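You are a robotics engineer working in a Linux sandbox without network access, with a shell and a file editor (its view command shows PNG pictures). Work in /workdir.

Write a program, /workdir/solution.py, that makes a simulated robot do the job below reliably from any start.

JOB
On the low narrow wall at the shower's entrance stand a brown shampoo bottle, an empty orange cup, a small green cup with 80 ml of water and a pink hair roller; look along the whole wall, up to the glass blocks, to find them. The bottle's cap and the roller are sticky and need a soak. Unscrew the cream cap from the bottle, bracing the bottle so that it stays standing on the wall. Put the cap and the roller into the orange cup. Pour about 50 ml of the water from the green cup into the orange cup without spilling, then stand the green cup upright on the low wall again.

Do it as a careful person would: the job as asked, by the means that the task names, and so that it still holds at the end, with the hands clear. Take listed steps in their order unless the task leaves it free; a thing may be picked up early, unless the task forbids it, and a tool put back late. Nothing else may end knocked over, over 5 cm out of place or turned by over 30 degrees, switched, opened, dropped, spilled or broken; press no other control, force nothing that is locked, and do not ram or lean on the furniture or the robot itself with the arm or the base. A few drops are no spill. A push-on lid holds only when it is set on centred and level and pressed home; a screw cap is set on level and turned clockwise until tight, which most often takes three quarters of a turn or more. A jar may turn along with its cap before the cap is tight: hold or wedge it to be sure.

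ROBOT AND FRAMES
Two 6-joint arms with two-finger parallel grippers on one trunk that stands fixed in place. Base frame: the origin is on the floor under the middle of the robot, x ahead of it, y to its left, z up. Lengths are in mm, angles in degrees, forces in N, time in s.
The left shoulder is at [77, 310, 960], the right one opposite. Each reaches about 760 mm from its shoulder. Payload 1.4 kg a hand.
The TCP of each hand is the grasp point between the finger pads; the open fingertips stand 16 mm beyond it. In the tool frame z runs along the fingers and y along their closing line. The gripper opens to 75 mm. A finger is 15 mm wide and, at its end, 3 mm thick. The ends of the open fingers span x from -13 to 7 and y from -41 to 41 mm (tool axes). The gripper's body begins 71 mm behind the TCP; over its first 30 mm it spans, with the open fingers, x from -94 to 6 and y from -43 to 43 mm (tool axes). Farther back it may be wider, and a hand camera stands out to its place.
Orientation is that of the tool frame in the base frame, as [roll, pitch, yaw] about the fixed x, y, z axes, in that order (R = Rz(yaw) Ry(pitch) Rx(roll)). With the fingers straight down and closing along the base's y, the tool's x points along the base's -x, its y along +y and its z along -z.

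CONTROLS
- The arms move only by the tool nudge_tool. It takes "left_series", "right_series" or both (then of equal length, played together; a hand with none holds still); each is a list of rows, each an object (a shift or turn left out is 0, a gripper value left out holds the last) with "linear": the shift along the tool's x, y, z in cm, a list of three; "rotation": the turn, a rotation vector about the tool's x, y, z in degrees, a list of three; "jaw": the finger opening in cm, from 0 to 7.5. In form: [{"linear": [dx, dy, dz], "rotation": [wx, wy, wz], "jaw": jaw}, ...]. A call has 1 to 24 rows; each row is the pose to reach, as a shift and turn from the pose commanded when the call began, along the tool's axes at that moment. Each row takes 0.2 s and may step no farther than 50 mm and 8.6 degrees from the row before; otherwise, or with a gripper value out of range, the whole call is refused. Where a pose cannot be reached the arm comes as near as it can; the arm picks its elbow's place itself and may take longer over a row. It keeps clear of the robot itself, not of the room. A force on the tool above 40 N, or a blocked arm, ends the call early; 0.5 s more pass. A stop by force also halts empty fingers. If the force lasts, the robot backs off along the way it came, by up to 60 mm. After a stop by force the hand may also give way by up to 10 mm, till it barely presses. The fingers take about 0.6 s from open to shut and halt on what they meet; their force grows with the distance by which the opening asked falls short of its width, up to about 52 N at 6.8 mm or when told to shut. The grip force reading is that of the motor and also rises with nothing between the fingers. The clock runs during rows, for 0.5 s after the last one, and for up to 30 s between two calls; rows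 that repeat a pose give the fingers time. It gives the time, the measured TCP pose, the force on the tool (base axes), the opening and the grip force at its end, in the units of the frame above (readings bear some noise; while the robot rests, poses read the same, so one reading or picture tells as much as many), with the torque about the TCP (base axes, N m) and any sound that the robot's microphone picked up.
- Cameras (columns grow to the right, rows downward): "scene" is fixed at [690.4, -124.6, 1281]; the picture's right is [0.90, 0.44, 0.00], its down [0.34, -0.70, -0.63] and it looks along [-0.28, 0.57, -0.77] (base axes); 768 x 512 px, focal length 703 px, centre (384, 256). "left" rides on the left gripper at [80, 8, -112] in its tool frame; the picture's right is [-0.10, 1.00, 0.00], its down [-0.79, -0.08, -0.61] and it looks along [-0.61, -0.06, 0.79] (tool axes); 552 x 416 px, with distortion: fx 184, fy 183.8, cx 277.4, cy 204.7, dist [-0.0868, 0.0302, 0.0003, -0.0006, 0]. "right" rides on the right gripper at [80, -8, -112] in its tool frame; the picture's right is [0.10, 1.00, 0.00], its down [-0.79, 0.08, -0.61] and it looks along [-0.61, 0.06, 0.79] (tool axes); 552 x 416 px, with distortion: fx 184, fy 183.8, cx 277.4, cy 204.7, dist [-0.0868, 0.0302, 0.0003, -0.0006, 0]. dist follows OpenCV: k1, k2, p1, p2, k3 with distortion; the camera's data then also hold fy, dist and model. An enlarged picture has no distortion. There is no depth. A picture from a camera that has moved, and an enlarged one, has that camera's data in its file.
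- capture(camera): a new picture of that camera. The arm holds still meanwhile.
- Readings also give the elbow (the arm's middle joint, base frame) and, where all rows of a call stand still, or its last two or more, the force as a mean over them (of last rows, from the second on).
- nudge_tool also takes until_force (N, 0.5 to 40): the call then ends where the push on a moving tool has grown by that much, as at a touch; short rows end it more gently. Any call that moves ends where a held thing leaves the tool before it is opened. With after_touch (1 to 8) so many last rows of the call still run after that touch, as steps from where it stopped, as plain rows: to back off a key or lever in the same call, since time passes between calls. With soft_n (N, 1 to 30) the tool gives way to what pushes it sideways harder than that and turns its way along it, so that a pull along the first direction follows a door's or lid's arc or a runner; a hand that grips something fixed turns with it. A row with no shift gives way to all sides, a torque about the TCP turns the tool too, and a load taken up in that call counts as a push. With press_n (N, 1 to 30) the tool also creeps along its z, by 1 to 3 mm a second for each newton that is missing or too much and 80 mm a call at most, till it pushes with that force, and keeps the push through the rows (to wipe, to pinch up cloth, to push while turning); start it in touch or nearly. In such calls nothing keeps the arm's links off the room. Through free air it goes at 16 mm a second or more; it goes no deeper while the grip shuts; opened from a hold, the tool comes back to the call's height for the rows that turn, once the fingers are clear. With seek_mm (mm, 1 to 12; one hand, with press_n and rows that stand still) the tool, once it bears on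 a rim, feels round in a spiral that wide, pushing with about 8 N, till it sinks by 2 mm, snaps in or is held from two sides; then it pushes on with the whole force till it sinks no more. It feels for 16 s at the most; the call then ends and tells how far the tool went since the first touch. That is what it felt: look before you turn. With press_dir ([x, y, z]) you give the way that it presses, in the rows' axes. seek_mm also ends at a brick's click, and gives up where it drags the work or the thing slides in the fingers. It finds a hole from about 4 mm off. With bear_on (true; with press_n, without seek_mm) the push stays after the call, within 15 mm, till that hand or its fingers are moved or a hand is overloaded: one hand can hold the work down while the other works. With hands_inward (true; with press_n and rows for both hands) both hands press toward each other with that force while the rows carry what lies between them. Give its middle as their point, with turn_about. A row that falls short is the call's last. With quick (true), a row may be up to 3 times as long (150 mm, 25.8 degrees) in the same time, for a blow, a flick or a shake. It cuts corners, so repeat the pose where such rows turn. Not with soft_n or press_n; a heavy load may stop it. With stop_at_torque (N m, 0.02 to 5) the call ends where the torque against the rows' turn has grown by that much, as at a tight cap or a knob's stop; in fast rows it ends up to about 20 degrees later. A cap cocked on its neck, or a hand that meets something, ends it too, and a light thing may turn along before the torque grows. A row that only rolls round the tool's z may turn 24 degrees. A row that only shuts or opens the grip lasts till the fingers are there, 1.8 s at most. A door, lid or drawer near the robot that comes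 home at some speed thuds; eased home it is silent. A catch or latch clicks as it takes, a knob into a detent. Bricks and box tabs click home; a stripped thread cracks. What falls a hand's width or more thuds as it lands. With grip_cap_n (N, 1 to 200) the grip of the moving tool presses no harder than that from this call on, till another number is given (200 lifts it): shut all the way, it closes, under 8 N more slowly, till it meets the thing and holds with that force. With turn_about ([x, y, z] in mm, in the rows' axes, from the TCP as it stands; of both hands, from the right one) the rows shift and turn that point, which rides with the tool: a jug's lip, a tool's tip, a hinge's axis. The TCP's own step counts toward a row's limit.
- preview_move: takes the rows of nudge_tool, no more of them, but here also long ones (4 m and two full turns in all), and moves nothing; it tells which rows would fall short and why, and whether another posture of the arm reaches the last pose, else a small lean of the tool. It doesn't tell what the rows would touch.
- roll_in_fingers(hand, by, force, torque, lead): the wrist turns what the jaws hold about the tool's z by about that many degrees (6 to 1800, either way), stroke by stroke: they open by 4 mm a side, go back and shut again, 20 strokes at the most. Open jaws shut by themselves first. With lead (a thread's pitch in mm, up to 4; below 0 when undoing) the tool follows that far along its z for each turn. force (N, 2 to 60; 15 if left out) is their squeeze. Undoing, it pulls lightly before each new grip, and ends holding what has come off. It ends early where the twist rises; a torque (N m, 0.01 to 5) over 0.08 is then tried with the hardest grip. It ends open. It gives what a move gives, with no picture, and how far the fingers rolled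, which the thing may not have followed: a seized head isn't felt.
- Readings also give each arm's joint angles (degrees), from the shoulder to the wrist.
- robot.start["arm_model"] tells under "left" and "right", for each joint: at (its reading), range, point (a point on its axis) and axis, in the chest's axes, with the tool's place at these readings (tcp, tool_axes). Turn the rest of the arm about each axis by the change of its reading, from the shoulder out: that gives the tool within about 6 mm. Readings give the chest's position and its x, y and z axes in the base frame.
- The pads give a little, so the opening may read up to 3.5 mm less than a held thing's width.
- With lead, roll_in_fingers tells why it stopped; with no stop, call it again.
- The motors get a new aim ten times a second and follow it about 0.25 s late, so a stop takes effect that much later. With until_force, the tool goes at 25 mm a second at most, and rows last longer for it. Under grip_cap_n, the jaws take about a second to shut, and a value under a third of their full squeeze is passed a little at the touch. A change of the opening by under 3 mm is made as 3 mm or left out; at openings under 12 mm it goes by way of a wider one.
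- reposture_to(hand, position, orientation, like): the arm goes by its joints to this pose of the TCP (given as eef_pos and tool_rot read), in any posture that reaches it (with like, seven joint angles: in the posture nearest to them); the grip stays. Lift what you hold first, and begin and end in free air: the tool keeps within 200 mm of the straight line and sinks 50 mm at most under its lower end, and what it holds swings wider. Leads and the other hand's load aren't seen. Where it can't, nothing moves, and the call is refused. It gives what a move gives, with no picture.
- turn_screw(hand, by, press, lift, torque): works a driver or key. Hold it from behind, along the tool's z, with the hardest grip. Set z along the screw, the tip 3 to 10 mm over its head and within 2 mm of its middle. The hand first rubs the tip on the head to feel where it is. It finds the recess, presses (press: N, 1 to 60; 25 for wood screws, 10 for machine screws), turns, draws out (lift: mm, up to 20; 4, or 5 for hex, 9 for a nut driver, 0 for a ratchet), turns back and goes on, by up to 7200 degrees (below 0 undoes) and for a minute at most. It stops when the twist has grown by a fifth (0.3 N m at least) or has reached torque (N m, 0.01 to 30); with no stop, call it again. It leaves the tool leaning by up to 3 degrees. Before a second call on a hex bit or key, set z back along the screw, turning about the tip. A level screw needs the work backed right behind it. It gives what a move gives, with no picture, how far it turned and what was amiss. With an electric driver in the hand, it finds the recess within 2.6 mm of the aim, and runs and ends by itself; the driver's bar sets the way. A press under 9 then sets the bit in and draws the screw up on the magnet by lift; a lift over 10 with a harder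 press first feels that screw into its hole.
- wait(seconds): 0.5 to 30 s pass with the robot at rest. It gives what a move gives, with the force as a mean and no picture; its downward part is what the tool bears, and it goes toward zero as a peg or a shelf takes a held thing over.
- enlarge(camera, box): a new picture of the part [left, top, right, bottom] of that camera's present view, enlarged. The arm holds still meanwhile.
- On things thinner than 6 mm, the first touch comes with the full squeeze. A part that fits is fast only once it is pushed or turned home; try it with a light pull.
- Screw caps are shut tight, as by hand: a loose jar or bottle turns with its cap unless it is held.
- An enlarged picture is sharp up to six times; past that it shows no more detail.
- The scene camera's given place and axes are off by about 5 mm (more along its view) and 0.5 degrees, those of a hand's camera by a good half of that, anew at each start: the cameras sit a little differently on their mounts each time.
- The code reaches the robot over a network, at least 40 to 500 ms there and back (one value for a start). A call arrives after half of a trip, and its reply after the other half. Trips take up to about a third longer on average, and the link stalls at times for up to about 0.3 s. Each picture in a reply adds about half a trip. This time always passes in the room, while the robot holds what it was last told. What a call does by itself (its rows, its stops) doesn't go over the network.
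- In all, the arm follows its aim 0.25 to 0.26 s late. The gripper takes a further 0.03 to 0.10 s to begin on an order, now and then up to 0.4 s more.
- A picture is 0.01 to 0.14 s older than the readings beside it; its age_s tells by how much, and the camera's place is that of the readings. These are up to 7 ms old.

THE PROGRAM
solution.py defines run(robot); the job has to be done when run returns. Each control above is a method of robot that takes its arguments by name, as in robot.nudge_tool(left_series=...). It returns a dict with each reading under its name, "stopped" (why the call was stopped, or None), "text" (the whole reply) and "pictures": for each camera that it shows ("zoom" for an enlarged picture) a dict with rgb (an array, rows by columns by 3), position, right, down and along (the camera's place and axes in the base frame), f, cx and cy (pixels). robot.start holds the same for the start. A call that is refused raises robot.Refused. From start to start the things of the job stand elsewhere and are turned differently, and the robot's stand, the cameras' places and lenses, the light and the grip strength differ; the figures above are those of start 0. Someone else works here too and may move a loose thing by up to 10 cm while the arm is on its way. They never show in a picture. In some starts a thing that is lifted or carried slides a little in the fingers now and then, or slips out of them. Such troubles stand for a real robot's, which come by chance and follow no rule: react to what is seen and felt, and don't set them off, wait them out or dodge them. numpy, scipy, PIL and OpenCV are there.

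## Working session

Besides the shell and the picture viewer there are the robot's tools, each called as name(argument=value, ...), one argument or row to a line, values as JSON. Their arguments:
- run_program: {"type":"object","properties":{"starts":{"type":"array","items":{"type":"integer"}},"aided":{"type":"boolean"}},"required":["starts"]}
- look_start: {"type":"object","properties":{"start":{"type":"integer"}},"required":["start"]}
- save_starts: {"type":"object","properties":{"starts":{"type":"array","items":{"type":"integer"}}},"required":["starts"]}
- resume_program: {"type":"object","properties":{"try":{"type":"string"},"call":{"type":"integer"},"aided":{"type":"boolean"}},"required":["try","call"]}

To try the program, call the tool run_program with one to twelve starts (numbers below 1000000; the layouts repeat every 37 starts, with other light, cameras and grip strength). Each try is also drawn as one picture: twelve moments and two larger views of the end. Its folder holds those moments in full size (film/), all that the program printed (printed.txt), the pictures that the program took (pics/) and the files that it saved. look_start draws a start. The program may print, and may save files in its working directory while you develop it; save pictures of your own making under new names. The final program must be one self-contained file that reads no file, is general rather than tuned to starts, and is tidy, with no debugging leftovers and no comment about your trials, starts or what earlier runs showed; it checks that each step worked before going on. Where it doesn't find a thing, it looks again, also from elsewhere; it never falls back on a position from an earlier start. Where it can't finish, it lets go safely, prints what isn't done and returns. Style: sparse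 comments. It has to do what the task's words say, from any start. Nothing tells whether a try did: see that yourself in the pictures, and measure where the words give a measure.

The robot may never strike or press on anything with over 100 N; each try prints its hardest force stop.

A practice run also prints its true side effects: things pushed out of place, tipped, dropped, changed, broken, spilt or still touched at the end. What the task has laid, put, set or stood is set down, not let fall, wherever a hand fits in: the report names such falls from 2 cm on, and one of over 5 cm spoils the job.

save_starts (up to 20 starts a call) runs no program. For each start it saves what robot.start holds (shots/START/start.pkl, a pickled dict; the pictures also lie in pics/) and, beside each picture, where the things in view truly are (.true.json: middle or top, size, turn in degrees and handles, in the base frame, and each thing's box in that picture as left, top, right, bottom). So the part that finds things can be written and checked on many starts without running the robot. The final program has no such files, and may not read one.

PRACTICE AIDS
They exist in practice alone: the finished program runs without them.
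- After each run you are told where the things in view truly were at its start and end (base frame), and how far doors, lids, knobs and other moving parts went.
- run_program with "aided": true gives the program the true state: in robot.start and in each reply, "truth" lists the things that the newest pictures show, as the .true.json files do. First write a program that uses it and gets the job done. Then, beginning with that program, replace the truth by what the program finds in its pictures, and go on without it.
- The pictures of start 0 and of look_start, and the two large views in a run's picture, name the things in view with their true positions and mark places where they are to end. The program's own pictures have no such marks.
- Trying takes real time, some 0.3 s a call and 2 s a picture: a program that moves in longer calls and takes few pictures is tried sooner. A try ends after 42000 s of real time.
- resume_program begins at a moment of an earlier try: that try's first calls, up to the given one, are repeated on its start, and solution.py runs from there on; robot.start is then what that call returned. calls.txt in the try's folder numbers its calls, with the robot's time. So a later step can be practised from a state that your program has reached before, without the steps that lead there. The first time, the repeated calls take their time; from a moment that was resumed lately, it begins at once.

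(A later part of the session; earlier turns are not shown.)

```bash
cd /workdir/dev && cat plan.py
```

```text
HEADINGS = np.arange(0.0, 360, 10)
CAP_FOOT = 164.6
CAP_GRIP = 182.0
HOVER = 6.0
STEEPEN = 0.4
GAP = 11.0

# Least marks to ask of a plan, and what settling for them counts in shifts.
MARGINS = (7, 0), (3.5, 2), (0.5, 6)

# Ways to hold the bottle, the firmest first: pitch, height, and how far the grasp point stays short of its axis.
STANCES = ((10, 95, 14), (10, 110, 20), (15, 95, 20), (20, 80, 20), (15, 110, 22), (20, 95, 24), (15, 122, 27),
           (20, 110, 27), (20, 120, 28), (22, 126, 30), (25, 130, 31), (28, 134, 32))

# Height of the grasp point, open and shut width of the fingers, their force, the mass, and the pitches that suit.
Grip = collections.namedtuple("Grip", "height opening width force mass pitches")
PITCHES = (90, 80, 100, 70, 110, 60, 120, 50, 130, 40, 30)
GRIPS = {"orange": Grip(80, 75, 66, 12, 0.05, PITCHES), "green": Grip(46, 75, 58, 20, 0.1, PITCHES),
         "bottle": Grip(180, 52, 31, 45, 0.28, PITCHES[:-1]),
         "roller": Grip(62, 58, 37, 15, 0.02, (90, 82, 98, 74, 106)), "cap": Grip(21, 50, 31, 20, 0.0, PITCHES[:5])}
BY_FLAT_SIDES, BY_NARROW_SIDES = Grip(132, 60, 41, 25, 0.28, PITCHES), Grip(136, 75, 68, 25, 0.28, PITCHES)

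Grasp = collections.namedtuple("Grasp", "arm grip heading pitch")
Shift = collections.namedtuple("Shift", "mark grasp goal yaw lift turn_at")


def grips(thing):
    """Ways to take a thing: the grip, its headings, and what counts against it."""
    ways = [(GRIPS[thing.name], HEADINGS, 0)]
    if thing.name == "bottle":
        lengthwise = bearing(thing.R[:, 0]) + np.array([0, 180])
        ways = ways[:len(thing.parts) - 1] + [(BY_FLAT_SIDES, lengthwise, 2), (BY_NARROW_SIDES, lengthwise + 90, 8)]
    return ways


def among(room, *things):
    return supposing(room, things={**room.things, **{thing.name: thing for thing in things}})


def without(room, name):
    return supposing(room, things={key: thing for key, thing in room.things.items() if key != name})


def alone(arm):
    return supposing(arm.room, arms=[arm])


def holding(thing, arm, grip, heading, pitch):
    return supposing(arm, held=thing.into(thing.p + grip.height * UP, aim(heading, pitch)), opening=grip.width)


def backed(p, R, back, steepen=0.0):
    """A pose on the way in, that far back along the fingers, which there point down by more (degrees per mm)."""
    R = R @ turn([0, steepen * back, 0])
    return p - back * R[..., 2], R


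def rate(arm, stages, opening, **spare):
    """Marks for sets of tool poses (p, R), all of which the hand has to take; below 0 they won't do."""
    angles = [arm.solve(np.broadcast_to(p, R.shape[:-1]), R) for p, R in stages]
    marks = np.min([arm.ease(q) for q in angles], 0) - 3
    ease, gap = marks.copy(), np.full(marks.shape, 18.0)
    for q in angles:
        good = marks > 0
        if good.any():
            gap[good] = np.minimum(gap[good], arm.clearance(q[good], opening, **spare) - 3)
            marks[good] = np.minimum(gap[good], 2 * ease[good])
    return np.where(marks > 0, marks + 0.1 * np.minimum(ease, 20), -1)


def rate_grasps(thing, arm, grip, headings, pitch):
    p, R = thing.p + grip.height * UP, aim(headings, pitch)
    with among(arm.room, thing), supposing(arm, held=None), alone(arm):
        return rate(arm, [backed(p, R, back) for back in (0, 25, 55)] + [(p + 25 * UP, R)], grip.opening,
                    **{thing.name: 14}, wall=8 * (thing.name == "cap"))


def shift_poses(start, shift, yaw, turn_at):
    """Tool poses that shift a thing and turn it about the upright on the given part of the way."""
    t = np.linspace(0, 1, int(max(np.linalg.norm(shift) / 12, abs(yaw) / 5)) + 3)
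    turned = ramp(t, *turn_at) * yaw
    return start[0] + t[:, None] * shift, Rotation.from_rotvec(turned[:, None] * UP, degrees=True).as_matrix() @ start[1]


def in_between(room, thing, goal):
    ends = sorted([room.along(thing), room.along(goal)])
    return [other for other in room.things.values() if other.name != thing.name and ends[0] < room.along(other) < ends[1]]


def plan_shift(room, goal, yaws, least):
    """The best way to take a thing to its goal, as low over the wall as may be, turning it by one of the yaws."""
    thing, choices = room.things[goal.name], []
    lift = max([HOVER] + [SIZES[other.name][3] + 15 for other in in_between(room, thing, goal)])
    for arm, (grip, headings, drawback) in itertools.product(room.arms, grips(thing)):
        headings, pitches = grid(headings, grip.pitches).T
        first = rate_grasps(thing, arm, grip, headings, pitches)
        headings, pitches, first = (values[first > least] for values in (headings, pitches, first))
        for yaw in yaws if len(first) else ():
            marks = np.minimum(first, rate_grasps(thing.moved(goal.p, yaw), arm, grip, headings + yaw, pitches))
            choices += [Shift(mark - abs(pitch - 90) / 20 - abs(yaw) / 40 - drawback, Grasp(arm, grip, heading, pitch),
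                              goal, yaw, lift, None) for mark, heading, pitch in zip(marks, headings, pitches) if mark > least]
    drops = np.arange(0, lift - HOVER, 15)[:, None] * UP
    for choice in sorted(choices, key=lambda choice: -choice.mark)[:25]:
        arm, grip, heading, pitch = choice.grasp
        start = thing.p + (grip.height + lift) * UP, aim(heading, pitch)
        for turn_at in (0, 1), (0.5, 1), (0, 0.5), (0.3, 0.7):
            p, R = shift_poses(start, goal.p - thing.p, choice.yaw, turn_at)
            path = arm.solve(np.vstack([p, p[0] - drops, p[-1] - drops]), np.vstack([R, R[[0, -1]].repeat(len(drops), 0)]))
            with without(room, thing.name), holding(thing, *choice.grasp), alone(arm):
                if arm.ease(path).min() > 2 and arm.clearance(path, wall=10).min() > 3:
                    return choice._replace(turn_at=turn_at)
    return None


def make_room(room, site, gaps, before=None, between=GAP):
    """New places that leave gaps on both sides of the site, with so many things toward the wall's free end."""
    others = sorted((thing for thing in room.things.values() if thing.name != site.name), key=room.along)
    if before is None:
        before = sum(room.along(thing) < room.along(room.things[site.name]) for thing in others)
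    goals = []
    for side, row, gap in zip((-1, 1), (others[:before][::-1], others[before:]), gaps):
        edge = np.max(side * room.local(surface(site))[:, 0]) + gap
        for thing in row:
            extent = side * (room.local(surface(thing))[:, 0] - room.along(thing))
            u = edge + extent.max()
            if side * room.along(thing) > u - 4:
                break
            if u > (225 if side < 0 else 205):
                return None
            goals.insert(0, thing.moved(room.spot(side * u, -8)))
            edge = u + extent.max() + between
    return goals


def astray(thing, home):
    return np.linalg.norm(thing.p - home.p) > 41 or abs(wrap(bearing(thing.R[:, 0]) - bearing(home.R[:, 0]))) > 23


def effort(room, homes, goals):
    """What it takes to bring things to the goals, and home again. Lifting one over another counts most."""
    total = 0
    for k, goal in enumerate(goals):
        thing = room.things[goal.name]
        with among(room, *goals[:k]):
            total += 1 + np.linalg.norm(goal.p - thing.p) / 200 + 7 * bool(in_between(room, thing, goal))
        total += astray(goal, homes.get(goal.name, goal))
    return total


def cheapest_first(choices):
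    """The (least mark, goals, ...) of choices (effort, goals, ...); small margins count as more effort."""
    distinct = {(np.array([goal.p for goal in choice[1]]).tobytes(), *choice[2:]): choice for choice in choices}
    ranked = [(choice[0] + extra, least, *choice[1:]) for choice in distinct.values() for least, extra in MARGINS]
    return [choice[1:] for choice in sorted(ranked, key=lambda choice: choice[0])]


def plan_shifts(room, goals, yaws, least):
    """Shifts to all the goals, one after the other; yaws are those of the last. None if one can't be done."""
    shifts = []
    for goal in goals:
        free = {"green": (0, -40, 40, -80, 80), "roller": (0, -40, 40)}.get(goal.name, (0,))
        with among(room, *goals[:len(shifts)]):
            shifts.append(plan_shift(room, goal, (yaws if goal is goals[-1] else None) or free, least))
        if shifts[-1] is None:
            return None
    return shifts


def plan_stroke(turner, bottle, least):
    """Sweep, pitch and first heading of a wide counter-clockwise turn that the hand can give the cap."""
    p, choices = bottle.p + CAP_GRIP * UP, []
    for pitch in 90, 100, 110, 80:
        marks = rate(turner, [backed(p, aim(HEADINGS, pitch), back) for back in (0, 30)], 42, bottle=14)
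        runs = np.minimum.accumulate([np.roll(marks, -n) for n in range(13)])
        runs[:3] = 0
        worth = np.where(runs > least, np.arange(13)[:, None] + np.minimum(runs, 8), 0) - abs(pitch - 90) / 8
        steps, first = np.unravel_index(worth.argmax(), worth.shape)
        choices.append((worth.max(), 10 * steps, pitch, HEADINGS[first]))
    return max(choices)[1:]


def brace_pose(bottle, heading, pitch, height, short):
    p = bottle.p + np.multiply.outer(height, UP) - aim(heading, 0)[..., 2] * np.asarray(short)[..., None]
    return p, aim(heading, pitch)


def plan_brace(holder, turner, bottle, headings, least):
    """A stance for holding the bottle by its flat sides while the other hand turns the cap, or None."""
    choices = np.array([(heading, *stance) for stance in STANCES for heading in headings])
    p, R = brace_pose(bottle, *choices.T)
    with without(holder.room, "bottle"), alone(holder):
        marks = rate(holder, [backed(p, R, back, STEEPEN) for back in (0, 25, 55)], 62)
    order = np.argsort(np.arange(len(marks)) // len(headings) / 2 - np.minimum(marks, 10))
    for k in order[marks[order] > least][:4]:
        placed = bottle.moved(bottle.p, wrap(choices[k, 0] - bearing(bottle.R[:, 0]), 180))
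        with supposing(holder, q=holder.solve(p[k], R[k]), opening=40), among(holder.room, placed):
            if plan_stroke(turner, placed, 3 + least / 2)[0] >= 35 + 5 * least:
                return tuple(choices[k])
    return None


def plan_opening(room, homes, enough):
    """The shifts, as few and short as may be, that let both hands at the bottle; then the holder and its stance."""
    bottle, choices = room.things["bottle"], []
    for holder, turner in room.arms, room.arms[::-1]:
        heading = bearing(bottle.p - holder.chain.base)
        heading += wrap(bearing(bottle.R[:, 0]) - heading, 180)
        for offsets in [0], [-3, 3], [-6, 6]:
            stance = plan_brace(holder, turner, bottle, heading + np.array(offsets), enough)
            if stance:
                return [], holder, stance
        for u in range(-200, 200, 12):
            offset = (room.spot(u, 10) - holder.chain.base)[:2]
            site = bottle.moved(room.spot(u, 10), wrap(bearing(offset) - bearing(bottle.R[:, 0]), 180))
            for gap, before, between in itertools.product((GAP, 35, 60, 95), range(4), (GAP, 25, 60)):
                goals = make_room(room, site, (gap, GAP), before, between) if 400 < np.linalg.norm(offset) < 690 else None
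                if goals is not None:
                    choices.append((effort(room, homes, goals + [site]), goals + [site], holder, turner))
    for least, goals, holder, turner in cheapest_first(choices):
        headings = bearing(goals[-1].p - holder.chain.base) + np.arange(-25, 26, 5)
        with among(room, *goals):
            stance = plan_brace(holder, turner, goals[-1], headings, max(least, 2))
        shifts = stance and plan_shifts(room, goals, [wrap(stance[0] - bearing(bottle.R[:, 0]), 180)], least)
        if shifts:
            return shifts, holder, stance
    raise Trouble("there is no place where both hands get at the bottle")


def plan_return(room, homes, name):
    """Shifts that bring a thing back, as near to its old place and bearing as the hand gets with ease."""
    thing, (u, v, _), choices = room.things[name], room.local(homes[name].p), []
    yaw = wrap(bearing(homes[name].R[:, 0]) - bearing(thing.R[:, 0]))
    before = sum(room.along(other) < u for other in room.things.values() if other is not thing)
    for short, off in itertools.product((0, -15, 15, -26, 26, 35), (0, -10, 10, -19, 19) if name == "bottle" else [0]):
        site = thing.moved(room.spot(u - short, np.clip(v, -6, 6)), yaw + off)
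        for goals in make_room(room, site, (GAP, GAP)), make_room(room, site, (GAP, GAP), before):
            if goals is not None and not astray(site, homes[name]):
                goals.append(site)
                choices.append((effort(room, homes, goals) + abs(short) / 30 + abs(off) / 15, goals, yaw + off))
    for least, goals, yaw in cheapest_first(choices):
        shifts = plan_shifts(room, goals, [yaw], least)
        if shifts:
            return shifts
    raise Trouble(f"there is no way to put the {name} back")


def plan_access(room, homes, name, plan):
    """Shifts that take a thing's neighbours far enough off for the plan to be made, and that plan."""
    options = (make_room(room, room.things[name], gaps) for gaps in itertools.product((0, 30, 50, 75), (0, 45, 65, 90)))
    for least, goals in cheapest_first([(effort(room, homes, goals), goals) for goals in options if goals is not None]):
        with among(room, *goals):
            found = plan(least)
        shifts = plan_shifts(room, goals, None, least) if found else None
        if shifts is not None:
            return shifts, found
    raise Trouble(f"no hand gets from the {name} to the orange cup")


def plan_dip(arm, floor, pitches):
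    """Marks and tool poses that bring the held thing as near to that floor in the orange cup as the fingers fit."""
    cup, opening, heights = arm.room.things["orange"], arm.opening + 6, np.arange(150, 50, -2.0)
    held, plans = surface(arm.held), []
    points = np.vstack([hand_points(5 * round(opening / 5)), held])
    for pitch in pitches:
        R, choices = aim(0, pitch), []
        lowest = heights + (held @ R[2]).min()
        for aside in 0, -3, -6:
            gaps = cup.distance(cup.p + heights[:, None, None] * UP + [aside, 0, 0] + points @ R.T).min(1)
            k = max(np.argmin(np.r_[(gaps > 2.5) & (lowest > floor), False]) - 1, 0)
            choices.append((lowest[k] - aside / 4, aside, heights[k], max(112 - lowest[k], 40)))
        fall, aside, height, rise = min(choices)
        lean = np.degrees(np.arccos(min(R[2] @ arm.held.R[:, 2], 1)))
        p, R = cup.p + height * UP + aside * aim(HEADINGS, 0)[..., 2], aim(HEADINGS, pitch)
        with without(arm.room, cup.name), alone(arm):
            marks = rate(arm, [(p + k * rise * UP, R) for k in (0, 0.5, 1)], opening)
        worth = np.minimum(marks, 10) - (fall - floor) / 4 - lean / 1.5
        plans += [(worth[k], p[k], R[k], rise) for k in np.flatnonzero(marks > 0)]
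    return plans


def water(level, tilt=0.0):
    """Millilitres in the green cup under a level that, with the cup tilted, meets its lowest side at that height."""
    z = np.arange(2.25, 60, 0.5)
    radius = 23.3 + 0.09 * z
    reach = 23.3 + 0.09 * level - (level - z) / np.tan(np.radians(tilt + 1e-6))
    angle = 2 * np.arccos(np.clip(reach / radius, -1, 1))
    return np.sum(radius ** 2 * (angle - np.sin(angle))) / 4000


def tilt_to_keep(volume):
    return next((tilt for tilt in np.arange(0, 88, 0.25) if water(60, tilt) <= volume), 88.0)


def pour_poses(held, cup, R, toward, tilts, flow):
    """Tool poses that tip the held cup from upright (R) with its lip just over the other cup's rim."""
    lip = held.p + 60 * held.R[:, 2] + 29.9 * toward @ R
    inset = np.interp(tilts, (0, flow - 6), (-8, 17))
    slope = np.radians(tilts + 5)
    rise = np.maximum((inset * np.cos(slope) + 5) / np.sin(slope), np.interp(tilts, (0, 60), (20, 8)))
    turns = Rotation.from_rotvec(tilts[:, None] * np.cross(UP, toward), degrees=True).as_matrix() @ R
    return cup.p + (95 + np.minimum(rise, 68))[:, None] * UP + (inset - 34)[:, None] * toward - turns @ lip, turns


def nearest_grasp(marks, heading, least):
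    marks = np.where(marks > least, np.minimum(marks, 12) - np.abs(wrap(HEADINGS - heading)) / 40, -99)
    return marks.max(), HEADINGS[marks.argmax()]


def plan_pour(room, flow, tilt, least):
    """The grasp on the green cup, the heading for pouring, and 0 to tip the cup ahead or 180 to tip it back."""
    green, grip, cup, choices = room.things["green"], GRIPS["green"], room.things["orange"], []
    tilts = np.linspace(0, tilt + 3, 7)
    for arm, pitch in itertools.product(room.arms, grip.pitches):
        first = rate_grasps(green, arm, grip, HEADINGS, pitch)
        for way in (0, 180) if first.max() > least else ():
            with without(room, "green"), holding(green, arm, grip, 0, pitch), alone(arm):
                poses = [pour_poses(arm.held, cup, aim(heading, pitch), aim(heading + way, 0)[:, 2], tilts, flow)
                         for heading in HEADINGS]
                marks = rate(arm, zip(*(np.swapaxes(part, 0, 1) for part in zip(*poses))), None, orange=10)
            for k in np.flatnonzero(marks > least):
                mark, heading = nearest_grasp(first, HEADINGS[k], least)
                choices.append((mark + min(marks[k], 12), Grasp(arm, grip, heading, pitch), HEADINGS[k], way))
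    return max(choices, key=lambda choice: choice[0])[1:] if choices else None


def plan_drop(room, name, floor, least):
    """A grasp on a thing with which it can be lowered into the orange cup, or None."""
    thing, grip, choices = room.things[name], GRIPS[name], []
    for arm, pitch in itertools.product(room.arms, grip.pitches):
        first = rate_grasps(thing, arm, grip, HEADINGS, pitch)
        if first.max() > least:
            with without(room, name), holding(thing, arm, grip, 0, pitch):
                dips = plan_dip(arm, floor, [pitch])
            for dip, _, R, _ in dips:
                mark, heading = nearest_grasp(first, bearing(R[:, 1]) - 90, least)
                choices.append((mark + dip, Grasp(arm, grip, heading, pitch)))
    return max(choices, key=lambda choice: choice[0])[1] if choices else None
```

```bash
cd /workdir/dev && cat vis.py room.py fit.py
```

```text
def lathe(*rings, power=2.0):
    """Corner points of a convex solid; a ring is (height, radius) or (height, half length, half width)."""
    t = np.linspace(0, 2 * np.pi, 32, endpoint=False)
    c, s = (np.sign(w) * np.abs(w) ** (2 / power) for w in (np.cos(t), np.sin(t)))
    return np.vstack([np.c_[r[1] * c, r[-1] * s, np.full(32, float(r[0]))] for r in rings])


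SHAPES = {
    "orange": [("orange", lathe((0, 27.9), (95, 34)))],
    "green": [("green", lathe((0, 24.5), (60, 29.9)))],
    "roller": [("pink", lathe((0, 19.2), (2, 19.2))), ("pink", lathe((2, 17.5), (58, 17.5))),
               ("pink", lathe((58, 19.2), (60, 19.2)))],
    "bottle": [("brown", lathe((0, 32.2, 19), (4, 34, 20.7), (139.5, 34, 20.7), (150, 30.6, 18.5),
                               (158, 23.6, 14), (162, 14, 9), power=2.3)),
               ("cream", lathe((164.6, 15.5), (183.4, 15.5), (185.4, 14)))],
    "cap": [("cream", lathe((0, 15.5), (18.8, 15.5), (20.8, 14)))],
}

# Colour, narrowest and widest radius, height.
SIZES = {"orange": ("orange", 27.9, 34, 95), "green": ("green", 24.5, 29.9, 60), "roller": ("pink", 17.5, 19.2, 60),
         "bottle": ("brown", 20.7, 34, 158), "cap": ("cream", 15.5, 15.5, 20.8)}

# Hue, hue tolerance, saturation ramp, and a channel mix that drops at the outline.
COLOURS = {
    "orange": (28, 11, (0.3, 0.5), (1, 0, -1)),
    "brown": (13, 8, (0.3, 0.5), (1, -0.6, -0.4)),
    "green": (130, 25, (0.18, 0.32), (-0.6, 1, -0.4)),
    "pink": (322, 30, (0.05, 0.11), (0.55, -1, 0.45)),
    "cream": (52, 30, (0.005, 0.025), (0.3, 0.5, 0)),
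    "dark": (0, 180, (-2, -1), (-0.3, -0.5, -0.2)),
}


class Thing:
    def __init__(self, name, p, R=None, parts=None):
        self.name, self.parts = name, list(parts or SHAPES[name])
        self.p = np.array(p, float)
        self.R = np.eye(3) if R is None else R

    def solids(self):
        return [(colour, points @ self.R.T + self.p) for colour, points in self.parts]

    def copy(self):
        return Thing(self.name, self.p, self.R.copy(), self.parts)

    def out_of(self, p, R):
        """The thing in the world, if it lies so in the frame p, R."""
        return Thing(self.name, p + R @ self.p, R @ self.R, self.parts)

    def into(self, p, R):
        return Thing(self.name, (self.p - p) @ R, R.T @ self.R, self.parts)

    def moved(self, p, yaw=0.0):
        return Thing(self.name, p, turn(yaw * UP) @ self.R, self.parts)

    def distance(self, X):
        _, narrow, wide, height = SIZES[self.name]
        x, y, z = np.moveaxis((X - self.p) @ self.R, -1, 0)
        out = np.hypot(x, y)
        if self.name == "bottle":
            size = (np.abs(x / wide) ** 2.3 + np.abs(y / narrow) ** 2.3 + 1e-9) ** (-1 / 2.3)
            side = out * (1 - size * np.interp(z, (140, 150, 158), (1, 0.9, 0.7)))
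            return np.minimum(corner(side, z - height), corner(out - 15.5, z - 186))
        side = out - np.interp(z, (0, height), (narrow, wide))
        return corner(np.abs(side + 1) - 1 if self.name == "orange" else side, z - height)


def sample(image, q, border=cv2.BORDER_CONSTANT):
    flat = np.nan_to_num(np.clip(q.reshape(-1, 2), -9e3, 9e3)).astype(np.float32)
    count = len(flat)
    flat = np.vstack([flat, np.zeros((-count % 1024, 2), np.float32)]).reshape(-1, 1024, 2)
    out = cv2.remap(image, flat, None, cv2.INTER_LINEAR, borderMode=border)
    return out.reshape(-1, *image.shape[2:])[:count].reshape(q.shape[:-1] + image.shape[2:])


class View:
    """A picture without distortion and the pose of its camera."""

    def __init__(self, picture):
        self.raw = np.ascontiguousarray(picture["rgb"])
        self.f = picture["f"]
        self.centre = np.array([picture["cx"], picture["cy"]]) - 0.5
        self.p = np.array(picture["position"], float)
        self.R = upright([picture["right"], picture["down"], picture["along"]])
        rgb = self.raw.astype(np.float32)
        grey = rgb.mean(2)
        plain = (grey > 40) & (grey < 235) & (np.ptp(rgb, axis=2) < 0.22 * grey)
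        cast = np.median(rgb[plain] / grey[plain, None], axis=0) if plain.sum() > 500 else 1
        cast = 1 + (cast - 1) * ramp(rgb.max(2, keepdims=True), 255, 200)
        self.rgb = cv2.GaussianBlur((rgb / cast).astype(np.float32), (0, 0), 0.7)
        self.hsv = cv2.cvtColor(self.rgb, cv2.COLOR_RGB2HSV)
        self.free = np.zeros(grey.shape, np.float32)
        self.free[2:-2, 2:-2] = 1
        self.near = np.full(grey.shape, 1e4, np.float32)
        self.maps = {}

    def project(self, X):
        d = (X - self.p) @ self.R
        return d[..., :2] / np.maximum(d[..., 2:], 1) * self.f + self.centre

    def rays(self, q):
        return np.c_[(q - self.centre) / self.f, np.ones(len(q))]

    def likeness(self, colour):
        if colour not in self.maps:
            hue, tolerance, saturation, _ = COLOURS[colour]
            h, s, v = cv2.split(self.hsv)
            like = ramp(np.abs(wrap(h - hue)), tolerance + 7, tolerance) * ramp(s, *saturation)
            if colour == "cream":
                like *= ramp(s, 0.36, 0.26) * ramp(v, 60, 100)
            else:
                like *= ramp(v, 130, 40) if colour == "dark" else ramp(s * v, 6, 14)
            self.maps[colour] = like.astype(np.float32)
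        return self.maps[colour]

    def hull(self, points):
        """Corners of a solid's outline, or None if it is not ahead of the camera."""
        points = points[(points - self.p) @ self.R[:, 2] > 8]
        if len(points) < 4:
            return None
        return points[cv2.convexHull(self.project(points).astype(np.float32), returnPoints=False)[:, 0]]

    def paint(self, image, points, value, margin=0):
        corners = self.hull(points)
        if corners is not None:
            polygon = np.clip(self.project(corners), -9e3, 9e3).round().astype(np.int32)
            cv2.fillConvexPoly(image, polygon, value)
            if margin:
                cv2.polylines(image, [polygon], True, value, 2 * margin)

    def cover(self, centres, radii):
        """Note balls that hide what lies behind them."""
        depth = (centres - self.p) @ self.R[:, 2]
        spots = np.clip(self.project(centres), -9e3, 9e3).round().astype(int)
        for i in np.argsort(-depth):
            if depth[i] > radii[i]:
                cv2.circle(self.near, spots[i].tolist(), int(radii[i] * self.f / depth[i]), float(depth[i]), -1)

    def shows(self, X):
        q = self.project(X)
        return (sample(self.free, q) > 0.99) & (sample(self.near, q) > (X - self.p) @ self.R[:, 2])

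    def outline(self, thing, others):
        """Per part: colour, the points of its outline that nothing hides, and their normals in the picture."""
        shown = self.free.copy()
        distance = lambda t: np.linalg.norm((t.p - self.p)[:2])
        for other in others:
            if other.name != thing.name and distance(other) < distance(thing):
                for _, points in other.solids():
                    self.paint(shown, points, 0, 2)
        solids = thing.solids()
        found = []
        for i, (colour, points) in enumerate(solids):
            corners = self.hull(points)
            if corners is None or ((points - self.p) @ self.R[:, 2]).min() < 20:
                continue
            corners = np.vstack([corners, corners[:1]])
            steps = np.diff(self.project(corners), axis=0)
            run = np.r_[0, np.cumsum(np.hypot(*steps.T) + 1e-6)]
            at = np.linspace(0, run[-1], int(np.clip(run[-1] / 3, 16, 110)), endpoint=False)
            k = np.searchsorted(run, at, "right") - 1
            X = corners[k] + (corners[k + 1] - corners[k]) * ((at - run[k]) / np.diff(run)[k])[:, None]
            normals = unit(steps[k] + 1e-9) @ np.array([[0, -1], [1, 0]])
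            seen = shown.copy()
            for j, (other_colour, other_points) in enumerate(solids):
                if j != i and colour != "cream":
                    self.paint(seen, other_points, 0, 2 if other_colour == "cream" else 0)
            keep = (sample(seen, self.project(X) + normals) > 0.99) & self.shows(X)
            if keep.any():
                found.append((colour, X[keep], normals[keep]))
        return found

    def edges(self, colour, X, normals, reach):
        """How far along each normal the colour ends, and where such an end was found."""
        t = np.arange(-reach - 6, reach + 6.1, 0.5)
        q = self.project(X)[:, None] + normals[:, None] * t[:, None]
        like = sample(self.likeness(colour), q)
        key = sample(self.rgb, q) @ np.array(COLOURS[colour][3], np.float32)
        clear = sample(self.free, q)[:, 12:-12] > 0.99
        window = lambda a, shift: a[:, 12 + shift:len(t) - 12 + shift]
        inside = (window(like, -3) + window(like, -5) + window(like, -7)) / 3
        outside = np.minimum(window(like, 6), window(like, 9))
        drop = window(key, -1) - window(key, 1)
        if colour == "cream":
            drop = np.abs(drop)
        score = drop * inside * (1 - outside * (0.7 if colour in ("cream", "dark") else 1))
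        t = t[12:-12]
        k = np.clip((score * clear / (1 + (t / reach) ** 2)).argmax(1), 1, len(t) - 2)
        i = np.arange(len(X))
        for _ in range(2):
            k = np.clip(k + np.argmax([drop[i, k - 1], drop[i, k], drop[i, k + 1]], 0) - 1, 1, len(t) - 2)
        a, b, c = drop[i, k - 1], drop[i, k], drop[i, k + 1]
        offset = t[k] + 0.25 * np.clip((a - c) / np.minimum(a - 2 * b + c, -1e-6), -1, 1)
        return offset, (score[i, k] > 1.5) & clear[i, k] & (b >= np.maximum(a, c))

    def lines(self):
        return cv2.createLineSegmentDetector().detect(cv2.cvtColor(self.raw, cv2.COLOR_RGB2GRAY))[0]

    def align(self, room, scales):
        """Turn the camera till the straight edges in view run along the room's axes."""
        if self.lines is None:
            return np.zeros((3, 3))
        a, b = self.lines[:, 0, :2].astype(float), self.lines[:, 0, 2:].astype(float)
        length = np.hypot(*(a - b).T)
        keep = (length > 14) & (sample(self.free, (a + b) / 2) > 0.5)
        a, b, noise = self.rays(a[keep]), self.rays(b[keep]), np.hypot(0.15, 12 / length[keep])
        normal, middle, i = unit(np.cross(a, b)), unit(a + b), np.arange(len(a))
        for scale in np.repeat(scales, 2):
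            axes = self.R.T @ room
            sine = np.sqrt(np.maximum(1 - (middle @ axes) ** 2, 0.02))
            errors = np.degrees(normal @ axes / sine)
            k = np.abs(errors).argmin(1)
            J = np.cross(normal @ self.R.T, room.T[k]) / sine[i, k][:, None]
            w = 1 / noise ** 2 / (1 + (errors[i, k] / np.hypot(scale, noise)) ** 2) ** 2
            information = J.T @ (J * w[:, None])
            self.R = turn(-np.linalg.solve(information + np.eye(3), J.T @ (w * errors[i, k]))) @ self.R
        return information


WALL_HEIGHT = 440.0
WALL_END = 245.0
STANDING = ("orange", "green", "roller", "bottle")

# Boxes in the wall's frame: x along it toward the glass blocks, z up from its top.
FURNITURE = {"wall": ((-255, -40, -500), (WALL_END, 40, 0)), "glass": ((WALL_END, -42, -500), (2000, 42, 2000)),
             "washer": ((-1200, -1200, -500), (-360, -310, 415)), "vanity": ((-1200, 560, -500), (2000, 1200, 430))}


class Room:
    """The low wall, the things that stand on it, and the scene camera that watches them."""

    def __init__(self, robot):
        self.robot, self.arms = robot, []
        self.things, self.sighted = {}, {}
        self.level = np.eye(3)
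        self.origin = self.R = self.eye = self.box = None

    def spot(self, u, v=0.0, z=0.0):
        return self.origin + np.stack(np.broadcast_arrays(u, v, z), -1) @ self.R.T

    def local(self, X):
        return (X - self.origin) @ self.R

    def along(self, thing):
        return self.local(thing.p)[0]

    def distance(self, X, spare):
        """Distance to what stands in the room; spare names what may come nearer, and by how much."""
        Y = self.local(X)
        gaps = [box_distance(Y, *box) + spare.get(name, 0) for name, box in FURNITURE.items()]
        gaps += [thing.distance(X) + spare.get(name, 0) for name, thing in self.things.items()]
        return functools.reduce(np.minimum, gaps)

    def mask(self, view, arms):
        for arm in arms:
            centres, radii = arm.cloud(arm.q)
            view.cover(centres, radii + 9 + arm.vagueness())
        if self.R is not None and self.local(view.p)[0] > WALL_END:
            view.paint(view.free, self.spot(*grid([WALL_END], [-42, 42], np.arange(0, 1000, 50)).T), 0, 2)

    def scene(self, box=None):
        reply = self.robot.enlarge(camera="scene", box=box) if box else self.robot.capture(camera="scene")
        view = View(reply["pictures"]["zoom" if box else "scene"])
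        view.R = self.level @ view.R
        self.mask(view, self.arms)
        return view

    def frame(self, points):
        """The part of the scene camera's picture that holds the points."""
        q = self.eye.project(points)
        size = np.array(self.eye.free.shape[::-1])
        half = size * max(np.ptp(q, axis=0) / size) / 2 + 4
        middle = (q.min(0) + q.max(0)) / 2
        return np.r_[np.maximum(middle - half, 0), np.minimum(middle + half, size)].astype(int).tolist()

    def locate_wall(self):
        self.level = np.eye(3)
        view = self.eye = self.scene()
        given = view.R
        heading = room_bearing(view)
        self.level = view.R @ given.T
        spots = grid(np.arange(180, 820, 6), np.arange(-500, 700, 6), [WALL_HEIGHT])
        found = [thing for thing in (find(view, Thing(name, UP), spots) for name in STANDING[:3]) if thing]
        for thing in found:
            for _, points in thing.solids():
                view.paint(view.free, points, 0, 2)
        best = 0.6
        for thing, quarter in itertools.product(found, range(4)):
            R = turn((heading + 90 * quarter) * UP)
            score, middle = find_wall(view, R, thing.p, (240, 40), 1)
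            if score > 0.25 and score + post_contrast(view, R, middle) > best:
                best, self.origin, self.R = score + post_contrast(view, R, middle), middle, R
        if self.R is not None:
            self.box = self.frame(self.spot(*grid((-270, 260), (-60, 60), (0, 195)).T))
        return self.R is not None

    def search(self, view, name):
        """Look for a thing all along the wall."""
        spots = self.spot(*grid(np.arange(-248, 232, 4), np.arange(-32, 33, 4)).T)
        known = self.things.get(name)
        thing = find(view, known or Thing(name, UP), spots, [t for t in self.things.values() if t is not known])
        if thing and known and thing.R[:, 0] @ known.R[:, 0] < 0:
            thing = thing.moved(thing.p, 180)
        return thing if thing and abs(self.local(thing.p)[1]) < 42 else None

    def survey(self, names):
        """Check the things' places with the scene camera; returns those that are seen, and those that have moved."""
        view, seen, moved = self.scene(self.box), set(), set()
        for name in names:
            known = self.things.get(name)
            thing = known and known.copy()
            if thing:
                (match,), _ = fit(view, [thing], [standing(thing, 4)], self.things.values(), reaches=(4, 3, 2, 2))
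            if not (thing and sound(match) and match.share > 0.5):
                thing = self.search(view, name)
            if not thing:
                continue
            seen.add(name)
            if known and min(np.linalg.norm(thing.p - p) for p in (known.p, self.sighted.get(name, known.p))) < 4:
                self.sighted.setdefault(name, thing.p)
            else:
                self.things[name], self.sighted[name] = thing, thing.p
                moved.add(name)
        return seen, moved


Match = collections.namedtuple("Match", "share hits total")


def fit(view, things, leeway, others=(), camera=None, reaches=(8, 5, 3, 2, 2)):
    """Move the things, and the camera if its covariance is given, till the outlines lie on the edges.

    leeway holds for each thing how far it may shift (mm) and turn (degrees).
    Returns for each thing how much of its outline matches, and the camera's remaining covariance.
    """
    size = 6 * len(things) + 6
    prior = np.diag(np.r_[np.full(6, 1e8), 1 / np.maximum(np.ravel(leeway), 1e-4) ** 2])
    if camera is not None:
        prior[:6, :6] = np.linalg.inv(camera)
    moved = np.zeros(size)
    for reach in reaches:
        H, g, matches = prior.copy(), -prior @ moved, []
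        for i, thing in enumerate(things):
            hits = total = 0
            scale = view.f / np.linalg.norm(thing.p + 40 * UP - view.p)
            for colour, X, normals in view.outline(thing, [*things, *others]):
                offset, found = view.edges(colour, X, normals, max(reach, reach * scale))
                d = (X - view.p) @ view.R
                slope = np.c_[normals, -(normals * d[:, :2]).sum(1) / d[:, 2]] * view.f / d[:, 2:] @ view.R.T
                J = np.zeros((len(X), size))
                J[:, :6] = -np.c_[slope, np.radians(np.cross(X - view.p, slope))]
                J[:, 6 * i + 6:6 * i + 12] = np.c_[slope, np.radians(np.cross(X - thing.p, slope))]
                noise = 0.35 + 0.3 * scale
                w = found / (1 + (offset / (noise * reach / 1.5)) ** 2) / noise ** 2 / 3
                H += J.T @ (J * w[:, None])
                g += J.T @ (w * offset)
                hits, total = hits + int(np.sum(found & (np.abs(offset) < 2 * noise))), total + len(X)
            matches.append(Match(hits / max(total, 1), hits, total))
        step = np.linalg.solve(H, g)
        moved += step
        for body, change in zip([view, *things], step.reshape(-1, 6)):
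            body.p, body.R = body.p + change[:3], turn(change[3:]) @ body.R
    return matches, np.linalg.inv(H)[:6, :6]


def sound(match):
    return match.share > 0.55 and match.hits >= 18 or match.share > 0.36 and match.hits >= 26


def standing(thing, shift):
    return [shift, shift, 0, 0, 0, 3 * shift * (thing.name == "bottle")]


def resemblance(view, name, spots):
    """How much the picture looks like that thing standing at each of the spots."""
    colour, narrow, wide, height = SIZES[name]
    side = unit(np.cross(UP, spots - view.p))[:, None]
    rise = np.array([0.05, 0.25, 0.5, 0.85, 0.93])[:, None] * height * UP
    like = view.likeness(colour)
    seen = lambda across: sample(like, view.project(spots[:, None] + rise + across * side))
    inside = sum(seen(k * narrow) for k in (-0.85, -0.4, 0.4, 0.85)) / 4
    if name == "bottle":
        inside[:, 1:3] = inside[:, [0, 3]]
    score = (inside - 0.4 * (seen(wide + 7) + seen(-wide - 7))).mean(1)
    if name == "bottle":
        score += 0.2 * sample(view.likeness("cream"), view.project(spots + 178 * UP)) * (inside.mean(1) > 0.1)
    return score


def find(view, model, spots, others=()):
    """The best match for a thing among the spots, or None."""
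    score = resemblance(view, model.name, spots)
    best, best_share = None, 0.5
    for _ in range(4):
        k = score.argmax()
        if score[k] < 0.12 or best_share > 0.8:
            break
        score[np.linalg.norm(spots - spots[k], axis=1) < 25] = 0
        for yaw in range(-60, 91, 30) if model.name == "bottle" else [0]:
            thing = model.copy()
            thing.p, thing.R = spots[k].copy(), turn(yaw * UP) @ thing.R
            (match,), _ = fit(view, [thing], [standing(thing, 20)], others, reaches=(12, 8, 5, 3, 2, 2))
            if sound(match) and match.share > best_share:
                best, best_share = thing, match.share
    return best


def room_bearing(view):
    """The bearing of the room's walls; the view's camera is levelled by them."""
    given = view.R

    def support(guess):
        view.R = given
        return np.trace(view.align(turn(guess * UP), (2, 1, 0.5)))

    guess = max(range(0, 90, 5), key=support)
    view.R = given
    view.align(turn(guess * UP), (2, 1, 0.6, 0.4, 0.3))
    swing = turn_of(view.R @ given.T)[2]
    view.R = turn(-swing * UP) @ view.R
    return guess - swing


def find_wall(view, R, near, span, step):
    """Score and middle of the wall's top, two dark tiles in a white frame, with its long side along R's x."""
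    u, v = (np.arange(-a - b, a + b + 0.1, step) for a, b in zip(span, (260, 42)))
    X = (near + grid(u, v, [0]) @ R.T).reshape(len(u), len(v), 3)
    shade = np.log(sample(view.rgb, view.project(X)).min(-1) + 10)
    seen, k = view.shows(X), round(2 / step)
    index = lambda mm, half: round((mm + half) / step)
    score = 0
    for axis, edges in ((0, ((-249, -1), (53, 1), (59, -1), (235, 1))), (1, ((-33, -1), (33, 1)))):
        rise = np.clip(np.roll(shade, -k, axis) - np.roll(shade, k, axis), -1, 1)
        rise = np.tanh(4 * rise) * np.roll(seen, -k, axis) * np.roll(seen, k, axis)
        template = np.zeros((index(260, 260) + 1, index(42, 42) + 1), np.float32)
        for at, sign in edges:
            if axis == 0:
                template[index(at, 260), index(-28, 42):index(28, 42)] = 2 * sign
            else:
                template[index(-245, 260):index(230, 260), index(at, 42)] = sign
        score = score + cv2.matchTemplate(rise.astype(np.float32), template, cv2.TM_CCORR) * step / 1400
    score = cv2.GaussianBlur(score, (0, 0), 1 / step)
    i, j = np.unravel_index(score.argmax(), score.shape)
    return score[i, j], near + R @ [i * step - span[0], j * step - span[1], 0]


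def post_contrast(view, R, middle):
    """How plainly the white edges of the glass wall rise from the end of the wall that R's x points to."""
    contrast = 0
    for v in (-38, 38):
        foot = middle + R @ [247, v, 0]
        across = np.arange(-14, 15)[:, None, None] * unit(np.cross(UP, foot - view.p))
        X = foot + across + np.arange(20, 300, 5)[:, None] * UP
        shade = np.log(sample(view.rgb, view.project(X)).min(-1) + 10)
        rise = (np.tanh(3 * (shade[4:] - shade[:-4])) * view.shows(X)[4:] * view.shows(X)[:-4]).mean(1)
        contrast += np.ptp(rise) / 4
    return contrast
```

```bash
cd /workdir/dev && cat t_flex.py t_flex2.py; ls ../runs; cat mock.py t_all.py
```

```text
from base import *
for f in ['geo','vis','fit','kin']: exec(open(f+'.py').read())
np.set_printoptions(precision=2)
OUT=[o for o in pickle.load(open('flex.pkl','rb')) if o['n']>=2]
def parts(o):
    C=Chain.__new__(Chain); C.__dict__=o['C']
    p,R,P,A=C.forward(o['q'])
    J=np.vstack([np.radians(np.cross(A,p-P)).T,A.T])
    M=[(p+R@[-40,0,-115],1.0,6),(P[4],.4,4),(P[3],.5,3),((P[2]+P[3])/2,.5,3),(P[2],1.2,2)]
    tau=np.array([sum(m*np.cross(c-P[j],-9.81e-3*UP)@A[j] for c,m,n in M if j<n) for j in range(6)])
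    return J,tau,R
G={}
for o in OUT: G.setdefault((o['f'][-12:-6],o['s']),[]).append(o)
W=np.array([1,1,1,6,6,6])
for name in ['off','off+mount','off+mount+tau','off+mount+tau+sgn','off+mount+tau+sgn+dir','off+mount+tau+sgn+base','off+mount+tau+sgn+harm']:
    RES=[]; PAR=[]
    for k,L in G.items():
        A=[];b=[]
        for o in L:
            J,tau,R=parts(o); cols=[J*2]
            if 'mount' in name: cols+=[np.vstack([R*2,np.zeros((3,3))]),np.vstack([np.radians(np.cross(R.T,R@[-80,0,112])).T,R])*.3]
            if 'tau' in name: cols+=[(J*tau)[:,1:5]*.5]
            if 'sgn' in name: cols+=[(J*np.tanh(tau/.1))[:,1:]*.5]
            if 'dir' in name: cols+=[(J*np.sign(o['q']-o['prev']))*.5]
            if 'base' in name: cols+=[np.vstack([np.eye(3)*3,np.zeros((3,3))]),np.vstack([np.radians(np.cross(np.eye(3),o['p']-[60,0,860])).T,np.eye(3)])*.5]
            if 'harm' in name: cols+=[J*np.radians(o['q']-[0,70,100,0,0,0])*.5]
            A.append(np.hstack(cols)*W[:,None]); b.append(np.r_[o['pt']-o['p'],turn_of(o['Rt']@o['R'].T)]*W)
        A=np.array(A); b=np.array(b); 
        sol=lambda A,b:np.linalg.solve(np.einsum('nij,nik->jk',A,A)+np.eye(A.shape[2])*.7,np.einsum('nij,ni->j',A,b))
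        for i in range(len(A)):
            m=np.arange(len(A))!=i; RES.append((b[i]-A[i]@sol(A[m],b[m]))/W)
        PAR.append(sol(A,b))
    print(name,np.sqrt((np.array(RES)**2).mean(0)),np.median(np.abs(RES),0))
    if name in('off+mount+tau+sgn+dir',):
        for k,p in zip(G,PAR): print(k,'off',p[:6]*2,'mt',p[6:9]*2,p[9:12]*.3,'tau',p[12:16]*.5,'sgn',p[16:21]*.5,'dir',p[21:]*.5)
lag=np.array([o['qc']-o['q'] for o in OUT]); dq=np.array([o['qc']-o['prev'] for o in OUT])
for j in range(6):
    m=np.abs(dq[:,j])>5; x=lag[m,j]*np.sign(dq[m,j]); print(j,'lag along motion',x.mean().round(2),x.std().round(2),'mean',lag[m,j].mean().round(2))
print(np.array([parts(o)[1] for o in OUT]).mean(0),np.array([parts(o)[1] for o in OUT]).std(0))
src=open('t_flex.py').read(); exec(src[:src.index("for name in")])
def cols(o):
    J,tau,R=parts(o); Z=np.zeros((3,3))
    return {'off':J,'mt':np.vstack([R,Z]),'mr':np.vstack([np.radians(np.cross(R.T,R@[-80,0,112])).T,R]),
     'tau':(J*(tau-[0,11,3,.5,0,0]))[:,1:5],'sgn':(J*np.tanh(tau/.05))[:,2:],'dir':J*np.sign(o['qc']-o['prev']),'lag':J*np.clip(o['qc']-o['q'],-1,1),
     'bt':np.vstack([np.eye(3),Z]),'br':np.vstack([np.radians(np.cross(np.eye(3),o['p']-o['C']['base'])).T,np.eye(3)]),
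     'harm':J*np.radians(o['q']-[0,70,100,0,0,0])}
W=np.array([1,1,1,8,8,8])/.8
DATA=[(k,[cols(o) for o in L],np.array([np.r_[o['pt']-o['p'],turn_of(o['Rt']@o['R'].T)]*W for o in L])) for k,L in G.items()]
S0={'off':2,'mt':1.8,'mr':.2,'tau':.4,'sgn':.2,'dir':.2,'lag':.3,'bt':2,'br':1,'harm':.4}
for use in [['off','mt','mr','bt','br'],['off','mt','mr','bt','br','tau'],['off','mt','mr','bt','br','tau','dir'],['off','mt','mr','bt','br','tau','lag'],['off','mt','mr','bt','br','tau','sgn'],list(S0)]:
    n={u:DATA[0][1][0][u].shape[1] for u in use}
    sig=np.concatenate([[S0[u]]*n[u] for u in use]).astype(float); mu=0*sig
    AA=[np.array([np.hstack([c[u] for u in use])*W[:,None] for c in C]) for k,C,b in DATA]
    def sol(A,b):
        H=np.einsum('nij,nik->jk',A,A)+np.diag(1/sig**2); return np.linalg.solve(H,np.einsum('nij,ni->j',A,b)+mu/sig**2),np.diag(np.linalg.inv(H))
    for it in range(30):
        P,V=map(np.array,zip(*[sol(A,d[2]) for A,d in zip(AA,DATA)]))
        mu=P.mean(0)*np.concatenate([[u in('tau','sgn','dir','lag')]*n[u] for u in use]); sig=np.sqrt(((P-mu)**2+V).mean(0))
    RES=[];SEQ=[]
    for A,d in zip(AA,DATA):
        b=d[2]
        for i in range(len(A)):
            m=np.arange(len(A))!=i; RES.append((b[i]-A[i]@sol(A[m],b[m])[0])/W)
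        SEQ.append([np.linalg.norm((b[i]-A[i]@sol(A[:i],b[:i])[0])[:3]/W[:3]) for i in range(8)])
    print(use,np.sqrt((np.array(RES)**2).mean(0)),'seq',np.mean(SEQ,0).round(1))
    if len(use) in(6,10):
        i=0
        for u in use: print('   ',u,mu[i:i+n[u]],sig[i:i+n[u]]); i+=n[u]
i=0; sl={}
for u in use: sl[u]=slice(i,i+n[u]); i+=n[u]
for d,p in zip(DATA,P): print(d[0],p[sl['bt']],p[sl['br']],p[sl['mt']],p[sl['mr']])
003_start1
004_start17
005_start1
006_start1
006_start17
006_start18
006_start29
006_start8
007_start36
008_start1
009_start1
010_start29
011_start29
012_start3
013_start3
014_start16
014_start3
from v0 import loadshot
import time,sys,pickle
for f in ['geo','vis','fit','kin','room','arm','plan']: exec(compile(open(f+'.py').read(),f+'.py','exec'))
np.set_printoptions(precision=1, suppress=True, linewidth=200)
NM={'green':'dosing cup','roller':'heated roller','orange':'rinsing cup','bottle':'shampoo bottle'}
class Rob: pass
def world(i,seed=None):
    s,T=loadshot(i); r=Rob(); r.start=s; room=Room(r); L=T['shower ledge']
    room.origin=np.array(L['top'],float); room.R=turn([0,0,L['yaw']+90])
    room.things={k:Thing(k,T[n]['centre'][:2]+[440],turn([0,0,T[n]['yaw']])) for k,n in NM.items()}
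    left,right=Arm(r,room,'left'),Arm(r,room,'right')
    left.q=np.array([30,10,100,60,0,0.]); right.q=np.array([-30,10,100,60,0,0.])
    if seed is not None:
        g=np.random.default_rng(seed+i)
        for a in (left,right): a.flaws=a.flaws+SPREAD*g.normal(size=len(SPREAD))
    return room,left,right
from mock import *
G=lambda g:f'{g.arm.side[0]}{g.grip.width}/{g.heading:.0f}/{g.pitch:.0f}'
def show(room,s):
    t=room.things[s.goal.name]
    print(f' {t.name[0]}{room.along(t):.0f}>{room.along(s.goal):.0f} {G(s.grasp)}'+(f' LIFT' if s.lift>6 else '')+f' m{s.mark:.0f}',end=';')
    room.things[t.name]=t.moved(s.goal.p,s.yaw)
def back(k):
    if astray(room.things[k],homes[k]):
        for s in plan_return(room,homes,k): show(room,s)
for i in (map(int,sys.argv[1:]) if sys.argv[1:] else range(37)):
    room,L,Rr=world(i,0); homes={k:room.things[k] for k in('bottle','orange')}; t0=time.time()
    print(i,end='')
    try:
        shifts,holder,stance=plan_opening(room,homes,4)
        for s in shifts: show(room,s)
        print(' BRACE',holder.side[0],*np.round(stance[:3]).astype(int),'!'*len(plan_opening(room,homes,0.3)[0]),end='')
        b=room.things['bottle']; b.parts=b.parts[:1]; turner=L if holder is Rr else Rr
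        with supposing(turner,held=Thing('cap',[0,0,17.4],aim(0,90).T),opening=30):
            if not plan_dip(turner,2,(90,80,70,60,50,100)): print(' NODIP',end='')
        back('bottle')
        shifts,g=plan_access(room,homes,'roller',lambda least:plan_drop(room,'roller',23,least))
        for s in shifts: show(room,s)
        print(' ROL',G(g),end=''); del room.things['roller']
        shifts,(g,*r)=plan_access(room,homes,'green',lambda least:plan_pour(room,35,68,least))
        for s in shifts: show(room,s)
        print(' POUR',G(g),*map(int,r),end=''); back('orange'); back('bottle')
        print(f' {time.time()-t0:.0f}s',flush=True)
    except Trouble as e: print(' TROUBLE',e,f'{time.time()-t0:.1f}s',flush=True)
```

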